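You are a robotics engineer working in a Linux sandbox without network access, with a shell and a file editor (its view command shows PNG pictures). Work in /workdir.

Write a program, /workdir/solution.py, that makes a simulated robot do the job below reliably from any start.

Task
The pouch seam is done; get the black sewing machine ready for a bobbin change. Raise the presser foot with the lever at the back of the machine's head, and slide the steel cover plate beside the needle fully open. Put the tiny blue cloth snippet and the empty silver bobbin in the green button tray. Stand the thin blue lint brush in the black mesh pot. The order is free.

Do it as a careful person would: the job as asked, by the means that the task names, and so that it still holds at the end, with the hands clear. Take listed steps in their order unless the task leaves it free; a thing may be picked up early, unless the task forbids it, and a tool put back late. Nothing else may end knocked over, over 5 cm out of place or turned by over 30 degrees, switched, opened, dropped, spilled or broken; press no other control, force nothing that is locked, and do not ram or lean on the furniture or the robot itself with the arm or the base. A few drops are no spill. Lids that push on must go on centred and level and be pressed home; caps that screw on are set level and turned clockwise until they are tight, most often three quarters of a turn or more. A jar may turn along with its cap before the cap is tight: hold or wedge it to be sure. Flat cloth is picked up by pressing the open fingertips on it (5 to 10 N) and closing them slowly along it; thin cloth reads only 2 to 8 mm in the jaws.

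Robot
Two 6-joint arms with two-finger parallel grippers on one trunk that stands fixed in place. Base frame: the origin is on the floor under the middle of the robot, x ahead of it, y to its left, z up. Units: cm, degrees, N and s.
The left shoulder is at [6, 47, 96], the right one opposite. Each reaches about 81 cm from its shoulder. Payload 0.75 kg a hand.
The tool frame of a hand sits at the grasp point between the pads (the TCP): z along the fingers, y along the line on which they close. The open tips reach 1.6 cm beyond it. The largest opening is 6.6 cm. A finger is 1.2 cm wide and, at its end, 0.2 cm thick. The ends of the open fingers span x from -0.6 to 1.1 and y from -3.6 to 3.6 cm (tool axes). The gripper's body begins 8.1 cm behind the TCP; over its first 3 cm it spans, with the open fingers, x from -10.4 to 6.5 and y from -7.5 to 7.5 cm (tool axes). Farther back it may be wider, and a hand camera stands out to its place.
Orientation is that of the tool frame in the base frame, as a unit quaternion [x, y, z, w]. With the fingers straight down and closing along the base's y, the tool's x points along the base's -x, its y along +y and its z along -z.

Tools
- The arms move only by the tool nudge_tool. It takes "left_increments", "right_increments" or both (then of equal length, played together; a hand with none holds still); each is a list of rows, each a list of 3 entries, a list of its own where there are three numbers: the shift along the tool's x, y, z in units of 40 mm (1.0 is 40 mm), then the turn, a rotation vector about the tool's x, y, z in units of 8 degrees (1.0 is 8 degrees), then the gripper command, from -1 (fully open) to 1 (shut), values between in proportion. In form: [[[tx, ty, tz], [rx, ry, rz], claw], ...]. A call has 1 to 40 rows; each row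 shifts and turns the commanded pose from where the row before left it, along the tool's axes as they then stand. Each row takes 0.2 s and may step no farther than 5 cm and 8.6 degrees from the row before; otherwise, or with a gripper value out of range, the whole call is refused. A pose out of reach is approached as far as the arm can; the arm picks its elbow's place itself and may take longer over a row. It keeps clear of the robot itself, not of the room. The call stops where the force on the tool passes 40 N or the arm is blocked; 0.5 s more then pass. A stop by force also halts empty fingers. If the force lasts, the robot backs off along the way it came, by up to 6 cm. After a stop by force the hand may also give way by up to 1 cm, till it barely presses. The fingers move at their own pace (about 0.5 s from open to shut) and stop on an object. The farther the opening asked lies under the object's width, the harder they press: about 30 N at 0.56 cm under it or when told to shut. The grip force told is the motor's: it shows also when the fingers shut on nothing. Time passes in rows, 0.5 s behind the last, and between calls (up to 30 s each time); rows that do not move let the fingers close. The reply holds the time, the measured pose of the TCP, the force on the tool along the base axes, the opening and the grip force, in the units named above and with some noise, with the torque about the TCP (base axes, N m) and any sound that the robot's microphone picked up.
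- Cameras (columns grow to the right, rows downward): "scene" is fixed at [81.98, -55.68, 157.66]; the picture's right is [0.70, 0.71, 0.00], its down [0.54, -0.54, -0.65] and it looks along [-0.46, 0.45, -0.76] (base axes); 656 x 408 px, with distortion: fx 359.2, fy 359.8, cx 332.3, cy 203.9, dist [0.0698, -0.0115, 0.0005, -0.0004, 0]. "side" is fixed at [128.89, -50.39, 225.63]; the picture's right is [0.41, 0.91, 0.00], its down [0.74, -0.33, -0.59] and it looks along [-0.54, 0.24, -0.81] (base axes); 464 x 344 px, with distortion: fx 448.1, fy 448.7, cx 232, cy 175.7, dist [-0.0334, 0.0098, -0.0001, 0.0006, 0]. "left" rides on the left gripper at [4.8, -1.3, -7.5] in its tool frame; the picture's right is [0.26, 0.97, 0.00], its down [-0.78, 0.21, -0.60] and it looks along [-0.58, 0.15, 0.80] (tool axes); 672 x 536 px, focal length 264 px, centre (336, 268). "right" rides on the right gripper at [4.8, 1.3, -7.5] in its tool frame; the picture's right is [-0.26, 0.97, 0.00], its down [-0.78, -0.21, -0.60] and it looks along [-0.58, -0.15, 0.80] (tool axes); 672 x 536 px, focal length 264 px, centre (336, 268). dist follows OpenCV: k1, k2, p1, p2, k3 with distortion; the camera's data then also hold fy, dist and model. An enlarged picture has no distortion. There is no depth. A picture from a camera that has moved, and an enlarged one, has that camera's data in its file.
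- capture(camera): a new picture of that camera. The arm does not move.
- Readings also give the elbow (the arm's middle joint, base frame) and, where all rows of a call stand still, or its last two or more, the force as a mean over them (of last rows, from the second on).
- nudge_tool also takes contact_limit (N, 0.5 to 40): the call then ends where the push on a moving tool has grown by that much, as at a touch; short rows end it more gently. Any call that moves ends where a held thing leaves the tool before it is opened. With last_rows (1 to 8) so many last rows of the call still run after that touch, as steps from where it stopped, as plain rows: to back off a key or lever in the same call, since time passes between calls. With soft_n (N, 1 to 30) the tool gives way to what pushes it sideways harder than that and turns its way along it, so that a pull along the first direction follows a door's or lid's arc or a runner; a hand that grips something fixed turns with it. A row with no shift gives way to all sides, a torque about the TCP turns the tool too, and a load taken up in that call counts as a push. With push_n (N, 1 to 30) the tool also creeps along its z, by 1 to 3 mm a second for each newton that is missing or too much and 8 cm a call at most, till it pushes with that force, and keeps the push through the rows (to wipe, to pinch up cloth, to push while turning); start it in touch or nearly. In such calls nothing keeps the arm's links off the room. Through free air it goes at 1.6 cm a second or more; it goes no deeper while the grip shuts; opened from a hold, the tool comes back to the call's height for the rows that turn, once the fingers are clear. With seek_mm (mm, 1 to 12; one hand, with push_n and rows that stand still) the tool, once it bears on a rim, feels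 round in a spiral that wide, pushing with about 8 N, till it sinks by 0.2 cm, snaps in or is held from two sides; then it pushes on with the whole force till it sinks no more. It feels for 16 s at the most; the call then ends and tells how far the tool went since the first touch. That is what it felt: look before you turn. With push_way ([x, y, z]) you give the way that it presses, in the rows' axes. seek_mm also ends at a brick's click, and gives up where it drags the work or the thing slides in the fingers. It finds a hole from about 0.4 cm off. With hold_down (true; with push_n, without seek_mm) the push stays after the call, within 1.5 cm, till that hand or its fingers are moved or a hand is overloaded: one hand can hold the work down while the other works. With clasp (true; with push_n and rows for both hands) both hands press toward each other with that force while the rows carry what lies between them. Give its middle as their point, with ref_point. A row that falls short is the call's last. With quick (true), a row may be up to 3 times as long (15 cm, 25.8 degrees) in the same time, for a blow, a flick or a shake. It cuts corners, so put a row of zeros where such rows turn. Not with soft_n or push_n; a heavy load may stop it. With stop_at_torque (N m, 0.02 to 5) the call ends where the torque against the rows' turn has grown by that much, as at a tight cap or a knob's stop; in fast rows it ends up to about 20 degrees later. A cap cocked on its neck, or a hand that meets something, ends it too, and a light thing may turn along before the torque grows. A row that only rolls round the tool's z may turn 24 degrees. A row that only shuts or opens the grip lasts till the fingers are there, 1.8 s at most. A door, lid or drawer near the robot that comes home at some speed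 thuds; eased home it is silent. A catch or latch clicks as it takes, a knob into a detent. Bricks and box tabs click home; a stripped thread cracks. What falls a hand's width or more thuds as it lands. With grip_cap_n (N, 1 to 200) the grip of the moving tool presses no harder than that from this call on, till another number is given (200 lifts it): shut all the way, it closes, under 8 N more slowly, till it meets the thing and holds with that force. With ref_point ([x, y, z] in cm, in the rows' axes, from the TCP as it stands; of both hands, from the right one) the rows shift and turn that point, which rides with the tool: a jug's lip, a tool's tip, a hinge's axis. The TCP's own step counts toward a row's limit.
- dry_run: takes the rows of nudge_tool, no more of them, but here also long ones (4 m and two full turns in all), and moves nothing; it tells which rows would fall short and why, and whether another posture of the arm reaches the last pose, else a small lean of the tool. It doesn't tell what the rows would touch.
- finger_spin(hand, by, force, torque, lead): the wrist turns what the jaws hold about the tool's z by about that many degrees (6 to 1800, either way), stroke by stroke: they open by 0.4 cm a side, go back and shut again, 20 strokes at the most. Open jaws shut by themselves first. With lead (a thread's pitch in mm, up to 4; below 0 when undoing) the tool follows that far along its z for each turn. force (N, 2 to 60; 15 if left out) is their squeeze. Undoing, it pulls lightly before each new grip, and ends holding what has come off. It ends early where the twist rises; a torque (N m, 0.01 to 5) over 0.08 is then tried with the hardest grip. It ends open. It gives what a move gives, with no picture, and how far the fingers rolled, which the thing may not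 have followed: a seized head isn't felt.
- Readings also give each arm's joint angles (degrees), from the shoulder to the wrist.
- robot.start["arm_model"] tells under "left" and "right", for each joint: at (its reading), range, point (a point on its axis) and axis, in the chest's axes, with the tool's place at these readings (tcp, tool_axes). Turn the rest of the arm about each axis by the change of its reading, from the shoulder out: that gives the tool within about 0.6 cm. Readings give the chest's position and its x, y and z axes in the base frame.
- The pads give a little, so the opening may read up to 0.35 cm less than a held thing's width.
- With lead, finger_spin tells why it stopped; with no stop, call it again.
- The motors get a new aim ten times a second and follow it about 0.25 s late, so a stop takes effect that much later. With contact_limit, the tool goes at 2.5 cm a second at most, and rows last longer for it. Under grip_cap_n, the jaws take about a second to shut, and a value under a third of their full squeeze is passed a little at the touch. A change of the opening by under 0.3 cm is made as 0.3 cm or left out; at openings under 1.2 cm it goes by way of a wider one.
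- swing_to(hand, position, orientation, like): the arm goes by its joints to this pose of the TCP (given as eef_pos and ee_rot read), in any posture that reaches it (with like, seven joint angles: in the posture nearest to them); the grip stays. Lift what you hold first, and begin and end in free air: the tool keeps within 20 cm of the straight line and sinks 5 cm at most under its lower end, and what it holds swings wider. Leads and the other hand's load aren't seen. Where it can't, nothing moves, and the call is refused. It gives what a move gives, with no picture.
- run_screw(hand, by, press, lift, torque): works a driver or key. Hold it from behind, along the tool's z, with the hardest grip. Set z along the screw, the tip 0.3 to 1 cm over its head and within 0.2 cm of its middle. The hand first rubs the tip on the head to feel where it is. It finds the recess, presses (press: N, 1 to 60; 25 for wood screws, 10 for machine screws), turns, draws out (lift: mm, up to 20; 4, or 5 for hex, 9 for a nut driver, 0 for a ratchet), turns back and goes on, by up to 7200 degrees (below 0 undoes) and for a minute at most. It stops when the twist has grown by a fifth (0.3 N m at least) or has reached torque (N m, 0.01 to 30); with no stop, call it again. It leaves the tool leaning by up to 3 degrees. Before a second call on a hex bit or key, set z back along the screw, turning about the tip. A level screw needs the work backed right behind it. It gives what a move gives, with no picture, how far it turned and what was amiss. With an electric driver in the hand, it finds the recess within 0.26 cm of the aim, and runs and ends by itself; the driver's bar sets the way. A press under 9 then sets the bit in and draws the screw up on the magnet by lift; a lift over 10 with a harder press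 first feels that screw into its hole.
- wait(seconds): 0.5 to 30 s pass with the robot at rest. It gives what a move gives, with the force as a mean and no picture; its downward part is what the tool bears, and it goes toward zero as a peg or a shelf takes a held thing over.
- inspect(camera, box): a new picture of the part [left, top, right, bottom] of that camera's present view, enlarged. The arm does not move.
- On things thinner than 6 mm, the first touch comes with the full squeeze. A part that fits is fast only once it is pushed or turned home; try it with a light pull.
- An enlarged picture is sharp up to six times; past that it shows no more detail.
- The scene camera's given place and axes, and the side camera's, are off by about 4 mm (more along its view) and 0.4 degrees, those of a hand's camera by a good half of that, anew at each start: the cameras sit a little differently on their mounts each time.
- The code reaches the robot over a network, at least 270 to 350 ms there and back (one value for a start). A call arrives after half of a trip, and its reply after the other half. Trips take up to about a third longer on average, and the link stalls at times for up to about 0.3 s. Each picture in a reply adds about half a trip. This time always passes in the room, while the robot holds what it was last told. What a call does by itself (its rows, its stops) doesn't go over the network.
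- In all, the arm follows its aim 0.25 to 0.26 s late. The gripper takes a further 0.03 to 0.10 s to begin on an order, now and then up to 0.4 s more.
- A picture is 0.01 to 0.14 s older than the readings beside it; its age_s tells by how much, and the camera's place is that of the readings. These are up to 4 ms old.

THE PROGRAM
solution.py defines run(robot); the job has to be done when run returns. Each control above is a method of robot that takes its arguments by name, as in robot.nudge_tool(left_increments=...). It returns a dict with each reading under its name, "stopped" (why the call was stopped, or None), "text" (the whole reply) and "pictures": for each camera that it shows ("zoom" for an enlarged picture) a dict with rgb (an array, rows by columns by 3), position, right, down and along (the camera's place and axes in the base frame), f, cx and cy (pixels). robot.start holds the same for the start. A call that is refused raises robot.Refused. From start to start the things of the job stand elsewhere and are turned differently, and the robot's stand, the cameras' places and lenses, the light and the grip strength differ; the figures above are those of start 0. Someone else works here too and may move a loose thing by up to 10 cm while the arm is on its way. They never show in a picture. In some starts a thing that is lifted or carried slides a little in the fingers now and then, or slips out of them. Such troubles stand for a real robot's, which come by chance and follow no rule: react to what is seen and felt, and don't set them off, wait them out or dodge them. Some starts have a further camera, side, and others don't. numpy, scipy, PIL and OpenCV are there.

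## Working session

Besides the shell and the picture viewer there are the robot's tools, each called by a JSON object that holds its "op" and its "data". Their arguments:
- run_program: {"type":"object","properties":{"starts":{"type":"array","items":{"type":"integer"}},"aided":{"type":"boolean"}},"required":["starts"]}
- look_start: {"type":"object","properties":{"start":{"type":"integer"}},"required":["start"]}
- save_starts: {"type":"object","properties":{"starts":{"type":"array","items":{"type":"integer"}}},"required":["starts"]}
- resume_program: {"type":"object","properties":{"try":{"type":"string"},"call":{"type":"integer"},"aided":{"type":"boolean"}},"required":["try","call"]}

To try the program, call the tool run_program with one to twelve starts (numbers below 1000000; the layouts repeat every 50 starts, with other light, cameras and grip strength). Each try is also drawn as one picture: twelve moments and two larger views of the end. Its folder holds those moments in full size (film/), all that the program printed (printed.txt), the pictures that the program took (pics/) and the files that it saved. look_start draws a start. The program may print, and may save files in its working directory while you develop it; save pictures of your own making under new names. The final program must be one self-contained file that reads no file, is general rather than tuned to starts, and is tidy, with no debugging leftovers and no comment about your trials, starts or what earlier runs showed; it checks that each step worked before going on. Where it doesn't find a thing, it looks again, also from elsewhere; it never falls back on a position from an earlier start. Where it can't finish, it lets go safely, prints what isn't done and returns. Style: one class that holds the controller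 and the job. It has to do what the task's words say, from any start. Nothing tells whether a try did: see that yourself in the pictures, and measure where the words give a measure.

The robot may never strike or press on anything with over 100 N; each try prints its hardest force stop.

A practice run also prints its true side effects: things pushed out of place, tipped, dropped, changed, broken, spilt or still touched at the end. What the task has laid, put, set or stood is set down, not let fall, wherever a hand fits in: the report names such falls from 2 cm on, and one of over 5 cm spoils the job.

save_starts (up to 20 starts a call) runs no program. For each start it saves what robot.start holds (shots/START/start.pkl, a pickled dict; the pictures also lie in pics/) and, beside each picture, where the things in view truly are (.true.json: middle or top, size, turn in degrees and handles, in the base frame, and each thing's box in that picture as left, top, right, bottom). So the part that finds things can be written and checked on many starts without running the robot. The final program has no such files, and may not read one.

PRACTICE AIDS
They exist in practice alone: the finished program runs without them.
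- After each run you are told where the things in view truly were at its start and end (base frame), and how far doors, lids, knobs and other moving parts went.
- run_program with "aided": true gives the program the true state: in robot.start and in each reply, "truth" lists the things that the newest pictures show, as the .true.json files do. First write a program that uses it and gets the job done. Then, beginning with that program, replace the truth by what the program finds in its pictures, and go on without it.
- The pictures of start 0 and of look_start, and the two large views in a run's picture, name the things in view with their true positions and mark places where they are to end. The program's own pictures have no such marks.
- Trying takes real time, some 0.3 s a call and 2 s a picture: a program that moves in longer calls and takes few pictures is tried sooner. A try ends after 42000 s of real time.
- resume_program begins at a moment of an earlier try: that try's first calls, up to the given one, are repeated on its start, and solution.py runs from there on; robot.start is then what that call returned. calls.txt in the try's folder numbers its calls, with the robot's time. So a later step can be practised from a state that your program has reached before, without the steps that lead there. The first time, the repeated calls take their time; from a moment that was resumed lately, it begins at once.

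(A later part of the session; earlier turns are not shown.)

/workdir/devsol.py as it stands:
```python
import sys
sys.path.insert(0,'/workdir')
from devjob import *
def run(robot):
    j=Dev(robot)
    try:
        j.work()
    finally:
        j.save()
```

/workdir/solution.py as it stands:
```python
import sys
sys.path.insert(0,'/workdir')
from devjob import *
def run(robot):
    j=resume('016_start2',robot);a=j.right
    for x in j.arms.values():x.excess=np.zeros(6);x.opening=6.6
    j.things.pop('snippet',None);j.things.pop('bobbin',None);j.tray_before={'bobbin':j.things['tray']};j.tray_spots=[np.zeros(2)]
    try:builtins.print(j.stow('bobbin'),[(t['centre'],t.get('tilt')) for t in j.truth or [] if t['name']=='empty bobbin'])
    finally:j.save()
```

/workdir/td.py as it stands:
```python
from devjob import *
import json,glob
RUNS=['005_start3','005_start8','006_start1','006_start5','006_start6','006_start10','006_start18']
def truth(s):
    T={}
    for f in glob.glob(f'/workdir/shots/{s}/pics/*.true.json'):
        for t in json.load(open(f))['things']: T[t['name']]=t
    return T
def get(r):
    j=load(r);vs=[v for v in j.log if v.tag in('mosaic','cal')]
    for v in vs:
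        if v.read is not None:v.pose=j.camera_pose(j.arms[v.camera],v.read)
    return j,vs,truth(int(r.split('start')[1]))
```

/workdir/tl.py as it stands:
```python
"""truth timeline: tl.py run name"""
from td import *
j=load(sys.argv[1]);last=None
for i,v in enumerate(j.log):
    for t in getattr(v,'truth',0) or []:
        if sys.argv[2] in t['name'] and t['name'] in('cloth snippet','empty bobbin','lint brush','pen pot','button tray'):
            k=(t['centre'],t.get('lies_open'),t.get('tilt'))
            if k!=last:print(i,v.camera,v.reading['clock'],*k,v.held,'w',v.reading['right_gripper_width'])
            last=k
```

{"op": "resume_program", "data": {"try": "018_start2", "call": 144, "aided": true}}

```text
start 2: the program ran to its end; ended at 475 s after 70 calls; force stops 0; side effects: none; picture: runs/019_start2/film.png
truly, at the start (base frame, cm): presser foot lever middle [39.9, 15.3, 83.9], turned to -0.0 degrees (shut 0.0, open 80.0); slide plate middle [45.0, 10.6, 75.9], slid to 0.0 (shut 0.0, open 5.2); cloth snippet middle [42.2, -7.9, 76.0], its own corners [[42.8, -8.7, 75.8], [42.5, -6.6, 75.8], [41.7, -6.5, 76.0], [41.8, -9.0, 76.2]], 100% lying open; button tray middle [58.7, -14.3, 77.1], turned -2.0 degrees; empty bobbin middle [49.9, -22.6, 76.4], turned -148.0 degrees; lint brush middle [39.2, -21.8, 76.2], turned -90.0 degrees; pen pot middle [60.8, -36.4, 80.7], turned 49.0 degrees; foot pressure screw middle [43.2, 15.4, 95.6], turned to 0.0 degrees (shut -180.0, open 180.0); thread take-up lever middle [45.0, 13.7, 92.0], slid to -0.0 (shut -3.5, open 1.2); thread tension dial middle [43.1, 12.8, 86.1], turned to 0.0 degrees (shut -120.0, open 120.0); needle bar middle [44.6, 15.1, 86.5], slid to 0.77 (shut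 -0.3, open 2.9); presser foot middle [43.4, 15.0, 81.6], slid to -0.0 (shut 0.0, open 1.0); navy thread spool middle [45.0, 36.8, 96.8], turned 90.0 degrees; pink bobbin middle [33.2, -30.0, 76.4], turned 90.0 degrees; bobbin winder lever middle [41.9, 41.2, 95.4], turned to 0.0 degrees (shut 0.0, open 50.0); winder spindle middle [46.2, 40.8, 95.0], turned to 0.0 degrees (shut 0.0, open 360.0)
truly, at the end (base frame, cm): presser foot lever middle [38.0, 15.3, 88.2], turned to 80.0 degrees (shut 0.0, open 80.0); slide plate middle [45.0, 5.4, 75.9], slid to 5.2 (shut 0.0, open 5.2); cloth snippet middle [58.9, -14.0, 76.9], its own corners [[59.4, -13.9, 76.8], [59.0, -13.4, 76.6], [58.2, -13.5, 76.6], [58.7, -14.7, 76.6]], 70% lying open; button tray middle [58.7, -14.3, 77.1], turned -2.0 degrees; empty bobbin middle [60.6, -14.7, 77.5], turned 72.0 degrees; lint brush middle [39.2, -21.8, 76.2], turned -90.0 degrees; pen pot middle [60.8, -36.4, 80.7], turned 49.0 degrees; button middle [55.5, -14.7, 76.4], turned 104.0 degrees; button middle [55.4, -17.1, 76.4], turned -7.0 degrees; button middle [55.9, -11.5, 76.4], turned -145.0 degrees; button middle [57.9, -14.7, 76.4], turned 141.0 degrees; button middle [57.8, -17.1, 76.4], turned 30.0 degrees; button middle [58.4, -12.2, 76.4], turned -108.0 degrees; button middle [60.2, -14.8, 76.4], turned 178.0 degrees; button middle [60.7, -17.3, 76.4], turned 67.0 degrees; button middle [61.8, -11.9, 76.4], turned -71.0 degrees
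truly, parts that move: presser foot lever turns from 0 (shut) to 80 (open) degrees: -0 at the start, -0 to 80 on the way, 80 at the end; slide plate slides from 0 (shut) to 52 (open) mm: 0 at the start, 0 to 52 on the way, 52 at the end; foot pressure screw turns from -180 (shut) to 180 (open) degrees: 0 at the start, 0 to 0 on the way, 0 at the end; thread take-up lever slides from -35 (shut) to 12 (open) mm: -0 at the start, -0 to -0 on the way, -0 at the end; thread tension dial turns from -120 (shut) to 120 (open) degrees: 0 at the start, 0 to 0 on the way, 0 at the end; needle bar slides from -3 (shut) to 29 (open) mm: 7.7 at the start, 7.7 to 7.7 on the way, 7.7 at the end; presser foot slides from 0 (shut) to 10 (open) mm: -0 at the start, -0 to 8.3 on the way, 8.3 at the end; bobbin winder lever turns from 0 (shut) to 50 (open) degrees: 0 at the start, 0 to 0 on the way, 0 at the end
False [([60.6, -14.7, 77.5], 90)]
```

```bash
cd /workdir && cut -c1-150 runs/019_start2/dbg.txt; python tl.py 019_start2 bobbin
```

```text
grip bobbin [-0.5   0.   -0.87] 0.47 2.94 [ 47.  -24.1]
at [ 46.89 -24.22  77.83] t 381.8 p [ 46.92 -24.29  77.8 ] F [2.0, 4.2, 5.2] w 3.4 0.1 q [ 40.  35. 103. -45.  40. 105.] 
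shut t 383.0 p [ 46.9  -24.31  77.72] F [-1.2, 0.1, 7.3] w 2.08 33.0 q [ 40.  35. 103. -45.  40. 104.] 
lifted t 385.0 p [ 46.89 -24.25  80.43] F [-0.4, -1.4, -10.3] w 2.08 32.8 q [ 41.  32. 102. -42.  43. 100.] 
spot tray 2.36 1.36 [ 58.6  -14.39]
over True False t 389.9 p [ 60.26 -14.45  82.93] F [-19.3, -12.7, 3.4] w 2.08 32.5 q [ 34.  48.  66. -17.  40.  34.] 
down t 393.8 p [ 60.43 -14.59  78.81] F [-4.8, -2.7, 4.7] w 2.08 32.8 q [ 34.  52.  66. -19.  35.  36.] 
excess [ 0.02 -0.1   0.28 -0.27 -0.41  0.57]
eased t 396.9 p [ 60.44 -14.6   78.66] F [-9.6, -6.2, 4.5] w 2.08 33.1 q [ 34.  52.  66. -19.  35.  36.] 
0 right 342.8 [47.2, -24.2, 76.7] None 90 None w 6.6
5 scene 389.9 [60.6, -14.5, 82.0] None 89 bobbin w 2.08
7 scene 393.8 [60.6, -14.7, 77.7] None 89 bobbin w 2.08
8 right 393.8 [60.6, -14.8, 77.7] None 89 bobbin w 2.08
9 right 402.7 [60.6, -14.7, 77.5] None 90 None w 6.58
```

```bash
cd /workdir && cp devsol.py solution.py
```

```text
(no output)
```

{"op": "run_program", "data": {"starts": [11,12,13,15,16,17,19,7,14], "aided": true}}

```text
start 11: the program ran to its end; ended at 435 s after 213 calls; force stops 0; side effects: none; picture: runs/020_start11/film.png
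truly, at the start (base frame, cm): presser foot lever middle [34.9, 20.3, 83.9], turned to -0.0 degrees (shut 0.0, open 80.0); slide plate middle [40.0, 15.6, 75.9], slid to 0.0 (shut 0.0, open 5.2); cloth snippet middle [37.2, -2.9, 76.0], its own corners [[37.8, -3.7, 75.8], [37.5, -1.6, 75.8], [36.7, -1.5, 76.0], [36.8, -4.0, 76.2]], 100% lying open; button tray middle [51.3, 2.4, 77.2], turned 21.0 degrees; empty bobbin middle [57.1, -8.4, 76.4], turned -142.0 degrees; lint brush middle [36.1, -14.9, 76.2], turned -51.0 degrees; pen pot middle [43.5, -33.2, 80.7], turned 128.0 degrees; foot pressure screw middle [38.2, 20.4, 95.6], turned to 0.0 degrees (shut -180.0, open 180.0); thread take-up lever middle [40.0, 18.7, 92.0], slid to -0.0 (shut -3.5, open 1.2); thread tension dial middle [38.1, 17.8, 86.1], turned to 0.0 degrees (shut -120.0, open 120.0); needle bar middle [39.6, 20.1, 86.5], slid to 0.77 (shut -0.3, open 2.9); navy thread spool middle [40.0, 41.8, 96.8], turned 90.0 degrees; table leaf middle [42.9, -15.1, 74.9], turned to -0.0 degrees (shut 0.0, open 119.0); pink bobbin middle [30.8, -25.0, 76.4], turned 90.0 degrees; presser foot middle [38.4, 20.0, 81.6], slid to -0.0 (shut 0.0, open 1.0); button middle [49.4, -1.5, 76.4], turned 16.0 degrees
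truly, at the end (base frame, cm): presser foot lever middle [33.0, 20.3, 88.2], turned to 80.0 degrees (shut 0.0, open 80.0); slide plate middle [40.0, 10.5, 75.9], slid to 5.17 (shut 0.0, open 5.2); cloth snippet middle [52.4, 3.1, 77.0], its own corners [[52.9, 3.3, 77.7], [52.0, 3.5, 76.6], [51.3, 3.2, 76.4], [53.4, 3.2, 76.7]], 70% lying open; button tray middle [51.3, 2.4, 77.2], turned 21.0 degrees; empty bobbin middle [50.5, 2.0, 77.2], turned -144.0 degrees; lint brush middle [44.0, -31.9, 82.9], turned 109.0 degrees; pen pot middle [43.5, -33.2, 80.7], turned 127.0 degrees; hand crank middle [40.0, 59.8, 95.6], turned to -0.0 degrees (shut 0.0, open 360.0); bobbin winder lever middle [36.9, 46.2, 95.4], turned to 0.0 degrees (shut 0.0, open 50.0); pink thread spool middle [29.5, 83.0, 77.9], turned 90.0 degrees; hand wheel middle [40.0, 51.9, 90.3], turned to -0.0 degrees (shut 0.0, open 360.0); black thread spool middle [27.9, 92.4, 77.9], turned 90.0 degrees; pink bobbin middle [30.8, -25.0, 76.4], turned 90.0 degrees; winder spindle middle [41.2, 45.8, 95.0], turned to 0.0 degrees (shut 0.0, open 360.0); white thread spool middle [32.2, 89.4, 77.9], turned 90.0 degrees; navy thread spool middle [40.0, 41.8, 96.8], turned 90.0 degrees
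truly, parts that move: presser foot lever turns from 0 (shut) to 80 (open) degrees: -0 at the start, -0 to 80 on the way, 80 at the end; slide plate slides from 0 (shut) to 52 (open) mm: 0 at the start, 0 to 52 on the way, 51.7 at the end; foot pressure screw turns from -180 (shut) to 180 (open) degrees: 0 at the start, 0 to 0 on the way, 0 at the end; thread take-up lever slides from -35 (shut) to 12 (open) mm: -0 at the start, -0 to -0 on the way, -0 at the end; thread tension dial turns from -120 (shut) to 120 (open) degrees: 0 at the start, 0 to 0 on the way, 0 at the end; needle bar slides from -3 (shut) to 29 (open) mm: 7.7 at the start, 7.7 to 7.7 on the way, 7.7 at the end; table leaf turns from 0 (shut) to 119 (open) degrees: -0 at the start, -0 to -0 on the way, -0 at the end; presser foot slides from 0 (shut) to 10 (open) mm: -0 at the start, -0 to 8.3 on the way, 8.3 at the end
All done.

start 12: the program ran to its end; ended at 434 s after 215 calls; force stops 0; side effects: none; picture: runs/020_start12/film.png
truly, at the start (base frame, cm): presser foot lever middle [39.9, 20.3, 83.9], turned to -0.0 degrees (shut 0.0, open 80.0); slide plate middle [45.0, 15.6, 75.9], slid to 0.0 (shut 0.0, open 5.2); cloth snippet middle [42.2, -2.9, 76.0], its own corners [[42.8, -3.7, 75.8], [42.5, -1.6, 75.8], [41.7, -1.5, 76.0], [41.8, -4.0, 76.2]], 100% lying open; button tray middle [57.9, 1.3, 77.2], turned 60.0 degrees; empty bobbin middle [53.7, -9.1, 76.4], turned 174.0 degrees; lint brush middle [39.4, -20.7, 76.2], turned 64.0 degrees; pen pot middle [60.8, -29.1, 80.7], turned 81.0 degrees; foot pressure screw middle [43.2, 20.4, 95.6], turned to 0.0 degrees (shut -180.0, open 180.0); thread take-up lever middle [45.0, 18.7, 92.0], slid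 to -0.0 (shut -3.5, open 1.2); thread tension dial middle [43.1, 17.8, 86.1], turned to 0.0 degrees (shut -120.0, open 120.0); needle bar middle [44.6, 20.1, 86.5], slid to 0.77 (shut -0.3, open 2.9); presser foot middle [43.4, 20.0, 81.6], slid to -0.0 (shut 0.0, open 1.0); navy thread spool middle [45.0, 41.8, 96.8], turned 90.0 degrees; bobbin winder lever middle [41.9, 46.2, 95.4], turned to 0.0 degrees (shut 0.0, open 50.0); winder spindle middle [46.2, 45.8, 95.0], turned to 0.0 degrees (shut 0.0, open 360.0); button middle [54.1, 0.2, 76.4], turned -83.0 degrees
truly, at the end (base frame, cm): presser foot lever middle [38.0, 20.3, 88.2], turned to 80.0 degrees (shut 0.0, open 80.0); slide plate middle [45.0, 10.4, 75.9], slid to 5.19 (shut 0.0, open 5.2); cloth snippet middle [57.4, -0.6, 76.8], its own corners [[56.8, 0.2, 76.6], [57.3, -1.9, 76.6], [58.2, -1.9, 76.9], [57.4, 0.5, 77.3]], 100% lying open; button tray middle [57.9, 1.3, 77.2], turned 60.0 degrees; empty bobbin middle [55.7, 0.1, 77.2], turned 162.0 degrees; lint brush middle [61.2, -29.1, 83.7], turned -44.0 degrees; pen pot middle [60.8, -29.1, 80.7], turned 81.0 degrees; hand crank middle [45.0, 59.8, 95.6], turned to -0.0 degrees (shut 0.0, open 360.0); pink bobbin middle [39.0, -31.4, 76.4], turned 90.0 degrees; bobbin winder lever middle [41.9, 46.2, 95.4], turned to 0.0 degrees (shut 0.0, open 50.0)
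truly, parts that move: presser foot lever turns from 0 (shut) to 80 (open) degrees: -0 at the start, -0 to 80 on the way, 80 at the end; slide plate slides from 0 (shut) to 52 (open) mm: 0 at the start, 0 to 52 on the way, 51.9 at the end; foot pressure screw turns from -180 (shut) to 180 (open) degrees: 0 at the start, 0 to 0 on the way, 0 at the end; thread take-up lever slides from -35 (shut) to 12 (open) mm: -0 at the start, -0 to -0 on the way, -0 at the end; thread tension dial turns from -120 (shut) to 120 (open) degrees: 0 at the start, 0 to 0 on the way, 0 at the end; needle bar slides from -3 (shut) to 29 (open) mm: 7.7 at the start, 7.7 to 7.7 on the way, 7.7 at the end; presser foot slides from 0 (shut) to 10 (open) mm: -0 at the start, -0 to 8.3 on the way, 8.3 at the end; bobbin winder lever turns from 0 (shut) to 50 (open) degrees: 0 at the start, 0 to 0 on the way, 0 at the end
All done.

start 13: the program ran to its end; ended at 402 s after 192 calls; force stops 0; side effects: none; picture: runs/020_start13/film.png
truly, at the start (base frame, cm): presser foot lever middle [34.9, 20.3, 83.9], turned to -0.0 degrees (shut 0.0, open 80.0); slide plate middle [40.0, 15.6, 75.9], slid to 0.0 (shut 0.0, open 5.2); cloth snippet middle [37.2, -2.9, 76.0], its own corners [[37.8, -3.7, 75.8], [37.5, -1.6, 75.8], [36.7, -1.5, 76.0], [36.8, -4.0, 76.2]], 100% lying open; button tray middle [56.0, 1.9, 77.2], turned -14.0 degrees; empty bobbin middle [57.4, -15.4, 76.4], turned 87.0 degrees; lint brush middle [37.2, -25.4, 76.2], turned -28.0 degrees; pen pot middle [57.5, -28.6, 80.7], turned -170.0 degrees; foot pressure screw middle [38.2, 20.4, 95.6], turned to 0.0 degrees (shut -180.0, open 180.0); thread take-up lever middle [40.0, 18.7, 92.0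], slid to -0.0 (shut -3.5, open 1.2); thread tension dial middle [38.1, 17.8, 86.1], turned to 0.0 degrees (shut -120.0, open 120.0); needle bar middle [39.6, 20.1, 86.5], slid to 0.77 (shut -0.3, open 2.9); presser foot middle [38.4, 20.0, 81.6], slid to -0.0 (shut 0.0, open 1.0); navy thread spool middle [40.0, 41.8, 96.8], turned 90.0 degrees; table leaf middle [42.9, -15.1, 74.9], turned to -0.0 degrees (shut 0.0, open 119.0); bobbin winder lever middle [36.9, 46.2, 95.4], turned to 0.0 degrees (shut 0.0, open 50.0); pink bobbin middle [34.0, -32.7, 76.4], turned 90.0 degrees
truly, at the end (base frame, cm): presser foot lever middle [33.0, 20.3, 88.2], turned to 80.0 degrees (shut 0.0, open 80.0); slide plate middle [40.0, 10.5, 75.9], slid to 5.14 (shut 0.0, open 5.2); cloth snippet middle [57.5, 2.8, 76.9], its own corners [[57.9, 3.0, 77.1], [57.6, 3.3, 76.7], [56.9, 2.9, 76.4], [57.5, 2.3, 76.4]], 54% lying open; button tray middle [56.0, 1.9, 77.2], turned -14.0 degrees; empty bobbin middle [55.6, 0.7, 77.2], turned 150.0 degrees; lint brush middle [57.8, -29.1, 83.7], turned 49.0 degrees; pen pot middle [57.5, -28.6, 80.7], turned -170.0 degrees; hand crank middle [40.0, 59.8, 95.6], turned to -0.0 degrees (shut 0.0, open 360.0); pink bobbin middle [34.0, -32.7, 76.4], turned 90.0 degrees; pink thread spool middle [29.5, 83.0, 77.9], turned 90.0 degrees; bobbin winder lever middle [36.9, 46.2, 95.4], turned to 0.0 degrees (shut 0.0, open 50.0); hand wheel middle [40.0, 51.9, 90.3], turned to -0.0 degrees (shut 0.0, open 360.0); black thread spool middle [27.9, 92.4, 77.9], turned 90.0 degrees; white thread spool middle [32.2, 89.4, 77.9], turned 90.0 degrees; winder spindle middle [41.2, 45.8, 95.0], turned to 0.0 degrees (shut 0.0, open 360.0); navy thread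 spool middle [40.0, 41.8, 96.8], turned 90.0 degrees
truly, parts that move: presser foot lever turns from 0 (shut) to 80 (open) degrees: -0 at the start, -0 to 80 on the way, 80 at the end; slide plate slides from 0 (shut) to 52 (open) mm: 0 at the start, 0 to 52 on the way, 51.4 at the end; foot pressure screw turns from -180 (shut) to 180 (open) degrees: 0 at the start, 0 to 0 on the way, 0 at the end; thread take-up lever slides from -35 (shut) to 12 (open) mm: -0 at the start, -0 to -0 on the way, -0 at the end; thread tension dial turns from -120 (shut) to 120 (open) degrees: 0 at the start, 0 to 0 on the way, 0 at the end; needle bar slides from -3 (shut) to 29 (open) mm: 7.7 at the start, 7.7 to 7.7 on the way, 7.7 at the end; presser foot slides from 0 (shut) to 10 (open) mm: -0 at the start, -0 to 8.3 on the way, 8.3 at the end; table leaf turns from 0 (shut) to 119 (open) degrees: -0 at the start, -0 to -0 on the way, -0 at the end
All done.

start 15: the program ran to its end; ended at 400 s after 189 calls; force stops 0; side effects: none; picture: runs/020_start15/film.png
truly, at the start (base frame, cm): presser foot lever middle [34.9, 20.3, 83.9], turned to -0.0 degrees (shut 0.0, open 80.0); slide plate middle [40.0, 15.6, 75.9], slid to 0.0 (shut 0.0, open 5.2); cloth snippet middle [37.2, -2.9, 76.0], its own corners [[37.8, -3.7, 75.8], [37.5, -1.6, 75.8], [36.7, -1.5, 76.0], [36.8, -4.0, 76.2]], 100% lying open; button tray middle [56.8, -1.1, 77.1], turned 4.0 degrees; empty bobbin middle [47.3, -10.2, 76.4], turned -135.0 degrees; lint brush middle [28.5, -14.2, 76.2], turned -78.0 degrees; pen pot middle [45.4, -26.9, 80.7], turned 93.0 degrees; foot pressure screw middle [38.2, 20.4, 95.6], turned to 0.0 degrees (shut -180.0, open 180.0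); thread take-up lever middle [40.0, 18.7, 92.0], slid to -0.0 (shut -3.5, open 1.2); thread tension dial middle [38.1, 17.8, 86.1], turned to 0.0 degrees (shut -120.0, open 120.0); needle bar middle [39.6, 20.1, 86.5], slid to 0.77 (shut -0.3, open 2.9); presser foot middle [38.4, 20.0, 81.6], slid to -0.0 (shut 0.0, open 1.0); navy thread spool middle [40.0, 41.8, 96.8], turned 90.0 degrees; pink bobbin middle [26.4, -25.0, 76.4], turned 90.0 degrees; table leaf middle [42.9, -15.1, 74.9], turned to -0.0 degrees (shut 0.0, open 119.0); bobbin winder lever middle [36.9, 46.2, 95.4], turned to 0.0 degrees (shut 0.0, open 50.0)
truly, at the end (base frame, cm): presser foot lever middle [33.0, 20.3, 88.2], turned to 80.0 degrees (shut 0.0, open 80.0); slide plate middle [40.0, 10.5, 75.9], slid to 5.17 (shut 0.0, open 5.2); cloth snippet middle [60.1, 0.3, 76.7], its own corners [[60.8, 0.8, 76.3], [59.5, 0.2, 76.4], [58.9, 0.2, 76.9], [60.8, -0.3, 76.4]], 81% lying open; button tray middle [56.8, -1.1, 77.1], turned 5.0 degrees; empty bobbin middle [57.7, -1.0, 77.0], turned -81.0 degrees; lint brush middle [45.4, -26.9, 83.7], turned 160.0 degrees; pen pot middle [45.4, -26.9, 80.7], turned 93.0 degrees; hand crank middle [40.0, 59.8, 95.6], turned to -0.0 degrees (shut 0.0, open 360.0); bobbin winder lever middle [36.9, 46.2, 95.4], turned to 0.0 degrees (shut 0.0, open 50.0); pink thread spool middle [29.5, 83.0, 77.9], turned 90.0 degrees; hand wheel middle [40.0, 51.9, 90.3], turned to -0.0 degrees (shut 0.0, open 360.0); pink bobbin middle [26.4, -25.0, 76.4], turned 90.0 degrees; black thread spool middle [27.9, 92.4, 77.9], turned 90.0 degrees; winder spindle middle [41.2, 45.8, 95.0], turned to 0.0 degrees (shut 0.0, open 360.0); white thread spool middle [32.2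, 89.4, 77.9], turned 90.0 degrees; navy thread spool middle [40.0, 41.8, 96.8], turned 90.0 degrees
truly, parts that move: presser foot lever turns from 0 (shut) to 80 (open) degrees: -0 at the start, -0 to 80 on the way, 80 at the end; slide plate slides from 0 (shut) to 52 (open) mm: 0 at the start, 0 to 52 on the way, 51.7 at the end; foot pressure screw turns from -180 (shut) to 180 (open) degrees: 0 at the start, 0 to 0 on the way, 0 at the end; thread take-up lever slides from -35 (shut) to 12 (open) mm: -0 at the start, -0 to -0 on the way, -0 at the end; thread tension dial turns from -120 (shut) to 120 (open) degrees: 0 at the start, 0 to 0 on the way, 0 at the end; needle bar slides from -3 (shut) to 29 (open) mm: 7.7 at the start, 7.7 to 7.7 on the way, 7.7 at the end; presser foot slides from 0 (shut) to 10 (open) mm: -0 at the start, -0 to 8.3 on the way, 8.3 at the end; table leaf turns from 0 (shut) to 119 (open) degrees: -0 at the start, -0 to -0 on the way, -0 at the end
All done.

start 16: the program ran to its end; ended at 487 s after 230 calls; force stops 0; side effects: none; picture: runs/020_start16/film.png
truly, at the start (base frame, cm): presser foot lever middle [34.9, 25.3, 83.9], turned to -0.0 degrees (shut 0.0, open 80.0); slide plate middle [40.0, 20.6, 75.9], slid to 0.0 (shut 0.0, open 5.2); cloth snippet middle [37.2, 2.1, 76.0], its own corners [[37.8, 1.3, 75.8], [37.5, 3.4, 75.8], [36.7, 3.5, 76.0], [36.8, 1.0, 76.2]], 100% lying open; button tray middle [50.0, 7.3, 77.2], turned -87.0 degrees; empty bobbin middle [56.2, -18.6, 76.4], turned -31.0 degrees; lint brush middle [48.8, -9.7, 76.2], turned -80.0 degrees; pen pot middle [43.1, -27.2, 80.7], turned -161.0 degrees; foot pressure screw middle [38.2, 25.4, 95.6], turned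 to 0.0 degrees (shut -180.0, open 180.0); thread take-up lever middle [40.0, 23.7, 92.0], slid to -0.0 (shut -3.5, open 1.2); thread tension dial middle [38.1, 22.8, 86.1], turned to 0.0 degrees (shut -120.0, open 120.0); needle bar middle [39.6, 25.1, 86.5], slid to 0.77 (shut -0.3, open 2.9); presser foot middle [38.4, 25.0, 81.6], slid to -0.0 (shut 0.0, open 1.0); button middle [46.9, 10.3, 76.4], turned -92.0 degrees; button middle [47.1, 7.9, 76.4], turned -55.0 degrees; button middle [49.3, 10.4, 76.5], turned 19.0 degrees; button middle [47.2, 5.0, 76.4], turned -18.0 degrees
truly, at the end (base frame, cm): presser foot lever middle [33.0, 25.3, 88.2], turned to 80.0 degrees (shut 0.0, open 80.0); slide plate middle [40.0, 15.4, 75.9], slid to 5.2 (shut 0.0, open 5.2); cloth snippet middle [61.2, 2.2, 76.0], its own corners [[60.3, 2.6, 75.8], [61.9, 1.1, 75.8], [62.5, 1.5, 76.1], [60.8, 3.4, 76.3]], 100% lying open; button tray middle [50.0, 7.3, 77.2], turned -87.0 degrees; empty bobbin middle [50.0, 7.3, 77.2], turned 51.0 degrees; lint brush middle [43.4, -27.6, 83.7], turned -48.0 degrees; pen pot middle [43.1, -27.2, 80.7], turned -161.0 degrees; hand crank middle [40.0, 64.8, 95.6], turned to -0.0 degrees (shut 0.0, open 360.0); bobbin winder lever middle [36.9, 51.2, 95.4], turned to 0.0 degrees (shut 0.0, open 50.0); hand wheel middle [40.0, 56.9, 90.3], turned to -0.0 degrees (shut 0.0, open 360.0); winder spindle middle [41.2, 50.8, 95.0], turned to 0.0 degrees (shut 0.0, open 360.0); navy thread spool middle [40.0, 46.8, 96.8], turned 90.0 degrees; pink thread spool middle [29.5, 88.0, 77.9], turned 90.0 degrees; pink bobbin middle [34.0, -27.5, 76.4], turned 90.0 degrees
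truly, parts that move: presser foot lever turns from 0 (shut) to 80 (open) degrees: -0 at the start, -0 to 80 on the way, 80 at the end; slide plate slides from 0 (shut) to 52 (open) mm: 0 at the start, 0 to 52 on the way, 52 at the end; foot pressure screw turns from -180 (shut) to 180 (open) degrees: 0 at the start, 0 to 0 on the way, 0 at the end; thread take-up lever slides from -35 (shut) to 12 (open) mm: -0 at the start, -0 to -0 on the way, -0 at the end; thread tension dial turns from -120 (shut) to 120 (open) degrees: 0 at the start, 0 to 0 on the way, 0 at the end; needle bar slides from -3 (shut) to 29 (open) mm: 7.7 at the start, 7.7 to 7.7 on the way, 7.7 at the end; presser foot slides from 0 (shut) to 10 (open) mm: -0 at the start, -0 to 8.3 on the way, 8.3 at the end; hand crank turns from 0 (shut) to 360 (open) degrees: -0 at the start, -0 to -0 on the way, -0 at the end
Not done: put the snippet in the tray

start 17: the program ran to its end; ended at 385 s after 193 calls; force stops 0; side effects: none; picture: runs/020_start17/film.png
truly, at the start (base frame, cm): presser foot lever middle [39.9, 15.3, 83.9], turned to -0.0 degrees (shut 0.0, open 80.0); slide plate middle [45.0, 10.6, 75.9], slid to 0.0 (shut 0.0, open 5.2); cloth snippet middle [42.2, -7.9, 76.0], its own corners [[42.8, -8.7, 75.8], [42.5, -6.6, 75.8], [41.7, -6.5, 76.0], [41.8, -9.0, 76.2]], 100% lying open; button tray middle [52.0, -4.6, 77.1], turned 86.0 degrees; empty bobbin middle [62.8, -23.7, 76.4], turned -105.0 degrees; lint brush middle [42.0, -19.4, 76.2], turned 148.0 degrees; pen pot middle [61.5, -33.7, 80.7], turned -113.0 degrees; foot pressure screw middle [43.2, 15.4, 95.6], turned to 0.0 degrees (shut -180.0, open 180.0); thread take-up lever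 middle [45.0, 13.7, 92.0], slid to -0.0 (shut -3.5, open 1.2); thread tension dial middle [43.1, 12.8, 86.1], turned to 0.0 degrees (shut -120.0, open 120.0); needle bar middle [44.6, 15.1, 86.5], slid to 0.77 (shut -0.3, open 2.9); presser foot middle [43.4, 15.0, 81.6], slid to -0.0 (shut 0.0, open 1.0); button middle [49.1, -7.3, 76.4], turned -57.0 degrees; table leaf middle [47.9, -20.1, 74.9], turned to -0.0 degrees (shut 0.0, open 119.0); button middle [49.9, -4.9, 76.4], turned -20.0 degrees; navy thread spool middle [45.0, 36.8, 96.8], turned 90.0 degrees
truly, at the end (base frame, cm): presser foot lever middle [38.0, 15.3, 88.2], turned to 80.0 degrees (shut 0.0, open 80.0); slide plate middle [45.0, 5.5, 75.9], slid to 5.09 (shut 0.0, open 5.2); cloth snippet middle [53.4, -3.4, 76.9], its own corners [[53.8, -3.1, 76.5], [53.2, -3.0, 76.7], [52.7, -3.7, 76.7], [53.8, -4.2, 76.6]], 63% lying open; button tray middle [52.0, -4.6, 77.1], turned 86.0 degrees; empty bobbin middle [52.0, -5.8, 77.1], turned -8.0 degrees; lint brush middle [61.7, -33.9, 83.7], turned 44.0 degrees; pen pot middle [61.5, -33.7, 80.7], turned -113.0 degrees; pink bobbin middle [39.0, -34.7, 76.4], turned 90.0 degrees; hand crank middle [45.0, 54.8, 95.6], turned to -0.0 degrees (shut 0.0, open 360.0); pink thread spool middle [34.5, 78.0, 77.9], turned 90.0 degrees; black thread spool middle [32.9, 87.4, 77.9], turned 90.0 degrees; white thread spool middle [37.2, 84.4, 77.9], turned 90.0 degrees
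truly, parts that move: presser foot lever turns from 0 (shut) to 80 (open) degrees: -0 at the start, -0 to 80 on the way, 80 at the end; slide plate slides from 0 (shut) to 52 (open) mm: 0 at the start, 0 to 52 on the way, 50.9 at the end; foot pressure screw turns from -180 (shut) to 180 (open) degrees: 0 at the start, 0 to 0 on the way, 0 at the end; thread take-up lever slides from -35 (shut) to 12 (open) mm: -0 at the start, -0 to -0 on the way, -0 at the end; thread tension dial turns from -120 (shut) to 120 (open) degrees: 0 at the start, 0 to 0 on the way, 0 at the end; needle bar slides from -3 (shut) to 29 (open) mm: 7.7 at the start, 7.7 to 7.7 on the way, 7.7 at the end; presser foot slides from 0 (shut) to 10 (open) mm: -0 at the start, -0 to 8.3 on the way, 8.3 at the end; table leaf turns from 0 (shut) to 119 (open) degrees: -0 at the start, -0 to -0 on the way, -0 at the end
All done.

start 19: the program ran to its end; ended at 410 s after 202 calls; force stops 0; side effects: none; picture: runs/020_start19/film.png
truly, at the start (base frame, cm): presser foot lever middle [34.9, 20.3, 83.9], turned to -0.0 degrees (shut 0.0, open 80.0); slide plate middle [40.0, 15.6, 75.9], slid to 0.0 (shut 0.0, open 5.2); cloth snippet middle [37.2, -2.9, 76.0], its own corners [[37.8, -3.7, 75.8], [37.5, -1.6, 75.8], [36.7, -1.5, 76.0], [36.8, -4.0, 76.2]], 100% lying open; button tray middle [51.7, 1.0, 77.2], turned -144.0 degrees; empty bobbin middle [59.7, -21.0, 76.4], turned -105.0 degrees; lint brush middle [48.1, -18.6, 76.2], turned 157.0 degrees; pen pot middle [46.2, -32.6, 80.7], turned 111.0 degrees; foot pressure screw middle [38.2, 20.4, 95.6], turned to 0.0 degrees (shut -180.0, open 180.0); thread take-up lever middle [40.0, 18.7, 92.0],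 slid to -0.0 (shut -3.5, open 1.2); thread tension dial middle [38.1, 17.8, 86.1], turned to 0.0 degrees (shut -120.0, open 120.0); needle bar middle [39.6, 20.1, 86.5], slid to 0.77 (shut -0.3, open 2.9); presser foot middle [38.4, 20.0, 81.6], slid to -0.0 (shut 0.0, open 1.0); table leaf middle [42.9, -15.1, 74.9], turned to -0.0 degrees (shut 0.0, open 119.0); pink bobbin middle [34.0, -32.6, 76.4], turned 90.0 degrees; navy thread spool middle [40.0, 41.8, 96.8], turned 90.0 degrees; button middle [50.7, -2.8, 76.4], turned 147.0 degrees
truly, at the end (base frame, cm): presser foot lever middle [33.0, 20.3, 88.2], turned to 80.0 degrees (shut 0.0, open 80.0); slide plate middle [40.0, 10.4, 75.9], slid to 5.2 (shut 0.0, open 5.2); cloth snippet middle [51.4, 0.3, 77.0], its own corners [[51.6, 0.7, 77.3], [51.1, 0.9, 77.2], [50.5, 0.5, 76.6], [51.4, 0.3, 76.3]], 56% lying open; button tray middle [51.7, 1.0, 77.2], turned -144.0 degrees; empty bobbin middle [54.2, 1.8, 77.2], turned -65.0 degrees; lint brush middle [46.4, -32.8, 83.7], turned -134.0 degrees; pen pot middle [46.2, -32.6, 80.7], turned 111.0 degrees; hand crank middle [40.0, 59.8, 95.6], turned to -0.0 degrees (shut 0.0, open 360.0); pink bobbin middle [34.0, -32.6, 76.4], turned 90.0 degrees; bobbin winder lever middle [36.9, 46.2, 95.4], turned to 0.0 degrees (shut 0.0, open 50.0); pink thread spool middle [29.5, 83.0, 77.9], turned 90.0 degrees; hand wheel middle [40.0, 51.9, 90.3], turned to -0.0 degrees (shut 0.0, open 360.0); winder spindle middle [41.2, 45.8, 95.0], turned to 0.0 degrees (shut 0.0, open 360.0); white thread spool middle [32.2, 89.4, 77.9], turned 90.0 degrees; navy thread spool middle [40.0, 41.8, 96.8], turned 90.0 degrees
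truly, parts that move: presser foot lever turns from 0 (shut) to 80 (open) degrees: -0 at the start, -0 to 80 on the way, 80 at the end; slide plate slides from 0 (shut) to 52 (open) mm: 0 at the start, 0 to 52 on the way, 52 at the end; foot pressure screw turns from -180 (shut) to 180 (open) degrees: 0 at the start, 0 to 0 on the way, 0 at the end; thread take-up lever slides from -35 (shut) to 12 (open) mm: -0 at the start, -0 to -0 on the way, -0 at the end; thread tension dial turns from -120 (shut) to 120 (open) degrees: 0 at the start, 0 to 0 on the way, 0 at the end; needle bar slides from -3 (shut) to 29 (open) mm: 7.7 at the start, 7.7 to 7.7 on the way, 7.7 at the end; presser foot slides from 0 (shut) to 10 (open) mm: -0 at the start, -0 to 8.3 on the way, 8.3 at the end; table leaf turns from 0 (shut) to 119 (open) degrees: -0 at the start, -0 to -0 on the way, -0 at the end
All done.

start 7: the program ran to its end; ended at 459 s after 215 calls; force stops 0; side effects: none; picture: runs/020_start7/film.png
truly, at the start (base frame, cm): presser foot lever middle [34.9, 20.3, 83.9], turned to -0.0 degrees (shut 0.0, open 80.0); slide plate middle [40.0, 15.6, 75.9], slid to 0.0 (shut 0.0, open 5.2); cloth snippet middle [37.2, -2.9, 76.0], its own corners [[37.8, -3.7, 75.8], [37.5, -1.6, 75.8], [36.7, -1.5, 76.0], [36.8, -4.0, 76.2]], 100% lying open; button tray middle [51.2, 2.0, 77.2], turned 100.0 degrees; empty bobbin middle [48.0, -20.8, 76.4], turned 92.0 degrees; lint brush middle [53.2, -12.6, 76.2], turned -44.0 degrees; pen pot middle [51.2, -32.2, 80.7], turned 30.0 degrees; foot pressure screw middle [38.2, 20.4, 95.6], turned to 0.0 degrees (shut -180.0, open 180.0); thread take-up lever middle [40.0, 18.7, 92.0], slid to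 -0.0 (shut -3.5, open 1.2); thread tension dial middle [38.1, 17.8, 86.1], turned to 0.0 degrees (shut -120.0, open 120.0); needle bar middle [39.6, 20.1, 86.5], slid to 0.77 (shut -0.3, open 2.9); table leaf middle [42.9, -15.1, 74.9], turned to -0.0 degrees (shut 0.0, open 119.0); presser foot middle [38.4, 20.0, 81.6], slid to -0.0 (shut 0.0, open 1.0); button middle [49.1, -1.3, 76.4], turned -43.0 degrees; pink bobbin middle [34.0, -29.4, 76.4], turned 90.0 degrees; button middle [49.3, 1.2, 76.5], turned -6.0 degrees
truly, at the end (base frame, cm): presser foot lever middle [33.0, 20.3, 88.2], turned to 80.0 degrees (shut 0.0, open 80.0); slide plate middle [40.0, 10.5, 75.9], slid to 5.17 (shut 0.0, open 5.2); cloth snippet middle [52.7, 3.7, 76.9], its own corners [[53.4, 3.8, 76.8], [52.6, 4.3, 76.6], [51.7, 4.4, 76.9], [52.9, 2.9, 76.4]], 88% lying open; button tray middle [51.2, 2.0, 77.2], turned 100.0 degrees; empty bobbin middle [50.3, 0.5, 77.2], turned 161.0 degrees; lint brush middle [51.3, -32.5, 83.7], turned -147.0 degrees; pen pot middle [51.2, -32.2, 80.7], turned 30.0 degrees; hand crank middle [40.0, 59.8, 95.6], turned to -0.0 degrees (shut 0.0, open 360.0); bobbin winder lever middle [36.9, 46.2, 95.4], turned to 0.0 degrees (shut 0.0, open 50.0); pink thread spool middle [29.5, 83.0, 77.9], turned 90.0 degrees; hand wheel middle [40.0, 51.9, 90.3], turned to -0.0 degrees (shut 0.0, open 360.0); pink bobbin middle [34.0, -29.4, 76.4], turned 90.0 degrees; winder spindle middle [41.2, 45.8, 95.0], turned to 0.0 degrees (shut 0.0, open 360.0); black thread spool middle [27.9, 92.4, 77.9], turned 90.0 degrees; white thread spool middle [32.2, 89.4, 77.9], turned 90.0 degrees; navy thread spool middle [40.0, 41.8, 96.8], turned 90.0 degrees
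truly, parts that move: presser foot lever turns from 0 (shut) to 80 (open) degrees: -0 at the start, -0 to 80 on the way, 80 at the end; slide plate slides from 0 (shut) to 52 (open) mm: 0 at the start, 0 to 52 on the way, 51.7 at the end; foot pressure screw turns from -180 (shut) to 180 (open) degrees: 0 at the start, 0 to 0 on the way, 0 at the end; thread take-up lever slides from -35 (shut) to 12 (open) mm: -0 at the start, -0 to -0 on the way, -0 at the end; thread tension dial turns from -120 (shut) to 120 (open) degrees: 0 at the start, 0 to 0 on the way, 0 at the end; needle bar slides from -3 (shut) to 29 (open) mm: 7.7 at the start, 7.7 to 7.7 on the way, 7.7 at the end; table leaf turns from 0 (shut) to 119 (open) degrees: -0 at the start, -0 to -0 on the way, -0 at the end; presser foot slides from 0 (shut) to 10 (open) mm: -0 at the start, -0 to 8.3 on the way, 8.3 at the end
All done.

start 14: the program ran to its end; ended at 616 s after 288 calls; force stops 0; side effects: none; picture: runs/020_start14/film.png
truly, at the start (base frame, cm): presser foot lever middle [34.9, 20.3, 83.9], turned to -0.0 degrees (shut 0.0, open 80.0); slide plate middle [40.0, 15.6, 75.9], slid to 0.0 (shut 0.0, open 5.2); cloth snippet middle [37.2, -2.9, 76.0], its own corners [[37.8, -3.7, 75.8], [37.5, -1.6, 75.8], [36.7, -1.5, 76.0], [36.8, -4.0, 76.2]], 100% lying open; button tray middle [44.8, 1.0, 77.1], turned 68.0 degrees; empty bobbin middle [58.4, -19.8, 76.4], turned 159.0 degrees; lint brush middle [44.6, -16.5, 76.2], turned -20.0 degrees; pen pot middle [50.4, -27.5, 80.7], turned 99.0 degrees; foot pressure screw middle [38.2, 20.4, 95.6], turned to 0.0 degrees (shut -180.0, open 180.0); thread take-up lever middle [40.0, 18.7, 92.0], slid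 to -0.0 (shut -3.5, open 1.2); needle bar middle [39.6, 20.1, 86.5], slid to 0.77 (shut -0.3, open 2.9); thread tension dial middle [38.1, 17.8, 86.1], turned to 0.0 degrees (shut -120.0, open 120.0); navy thread spool middle [40.0, 41.8, 96.8], turned 90.0 degrees; presser foot middle [38.4, 20.0, 81.6], slid to -0.0 (shut 0.0, open 1.0); winder spindle middle [41.2, 45.8, 95.0], turned to 0.0 degrees (shut 0.0, open 360.0); bobbin winder lever middle [36.9, 46.2, 95.4], turned to 0.0 degrees (shut 0.0, open 50.0); stitch length lever middle [45.2, 45.6, 82.9], turned to 22.0 degrees (shut 30.0, open -28.0)
truly, at the end (base frame, cm): presser foot lever middle [33.0, 20.3, 88.2], turned to 80.0 degrees (shut 0.0, open 80.0); slide plate middle [40.0, 10.5, 75.9], slid to 5.12 (shut 0.0, open 5.2); button tray middle [44.8, 0.8, 77.1], turned 68.0 degrees; empty bobbin middle [45.1, 1.8, 77.3], turned -161.0 degrees; lint brush middle [52.2, -29.2, 83.5], turned -42.0 degrees; pen pot middle [50.4, -27.5, 80.7], turned 99.0 degrees; hand crank middle [40.0, 59.8, 95.6], turned to -0.0 degrees (shut 0.0, open 360.0); bobbin winder lever middle [36.9, 46.2, 95.4], turned to 0.0 degrees (shut 0.0, open 50.0); pink thread spool middle [29.5, 83.0, 77.9], turned 90.0 degrees; hand wheel middle [40.0, 51.9, 90.3], turned to -0.0 degrees (shut 0.0, open 360.0); pink bobbin middle [34.0, -30.0, 76.4], turned 90.0 degrees; winder spindle middle [41.2, 45.8, 95.0], turned to 0.0 degrees (shut 0.0, open 360.0); black thread spool middle [27.9, 92.4, 77.9], turned 90.0 degrees; white thread spool middle [32.2, 89.4, 77.9], turned 90.0 degrees; navy thread spool middle [40.0, 41.8, 96.8], turned 90.0 degrees
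truly, parts that move: presser foot lever turns from 0 (shut) to 80 (open) degrees: -0 at the start, -0 to 80 on the way, 80 at the end; slide plate slides from 0 (shut) to 52 (open) mm: 0 at the start, 0 to 52 on the way, 51.2 at the end; foot pressure screw turns from -180 (shut) to 180 (open) degrees: 0 at the start, 0 to 0 on the way, 0 at the end; thread take-up lever slides from -35 (shut) to 12 (open) mm: -0 at the start, -0 to -0 on the way, -0 at the end; needle bar slides from -3 (shut) to 29 (open) mm: 7.7 at the start, 7.7 to 7.7 on the way, 7.7 at the end; thread tension dial turns from -120 (shut) to 120 (open) degrees: 0 at the start, 0 to 0 on the way, 0 at the end; presser foot slides from 0 (shut) to 10 (open) mm: -0 at the start, -0 to 8.3 on the way, 8.3 at the end; winder spindle turns from 0 (shut) to 360 (open) degrees: 0 at the start, 0 to 0 on the way, 0 at the end
All done.
```

```bash
cd /workdir; ls; wc -l src/*.py job.py devjob.py; ls runs | tail -30
```

```text
__pycache__
anom.sh
build.sh
camerr.py
dev.py
devjob.py
devsol.py
ed.py
job.py
mont.py
pics
rect.py
reg.py
runs
shots
show.py
solution.py
src
start0
summ.py
t1.py
t10.py
t11.py
t12.py
t13.py
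t14.py
t15.py
t16.py
t17.py
t2.py
t3.py
t4.py
t5.py
t6.py
t7.py
t8.py
t9.py
td.py
tf.py
tl.py
tp.py
v
    99 src/0_head.py
   210 src/a_core.py
   236 src/b_view.py
   280 src/c_find.py
   135 src/d_plan.py
   104 src/e_look.py
   436 src/f_job.py
  1500 job.py
    58 devjob.py
  3058 total
011_start0
011_start1
011_start7
012_start14
012_start18
012_start3
012_start6
012_start7
012_start8
013_start7
014_start7
015_start18
016_start10
016_start18
016_start2
016_start4
016_start5
016_start9
017_start2
018_start2
019_start2
020_start11
020_start12
020_start13
020_start14
020_start15
020_start16
020_start17
020_start19
020_start7
```

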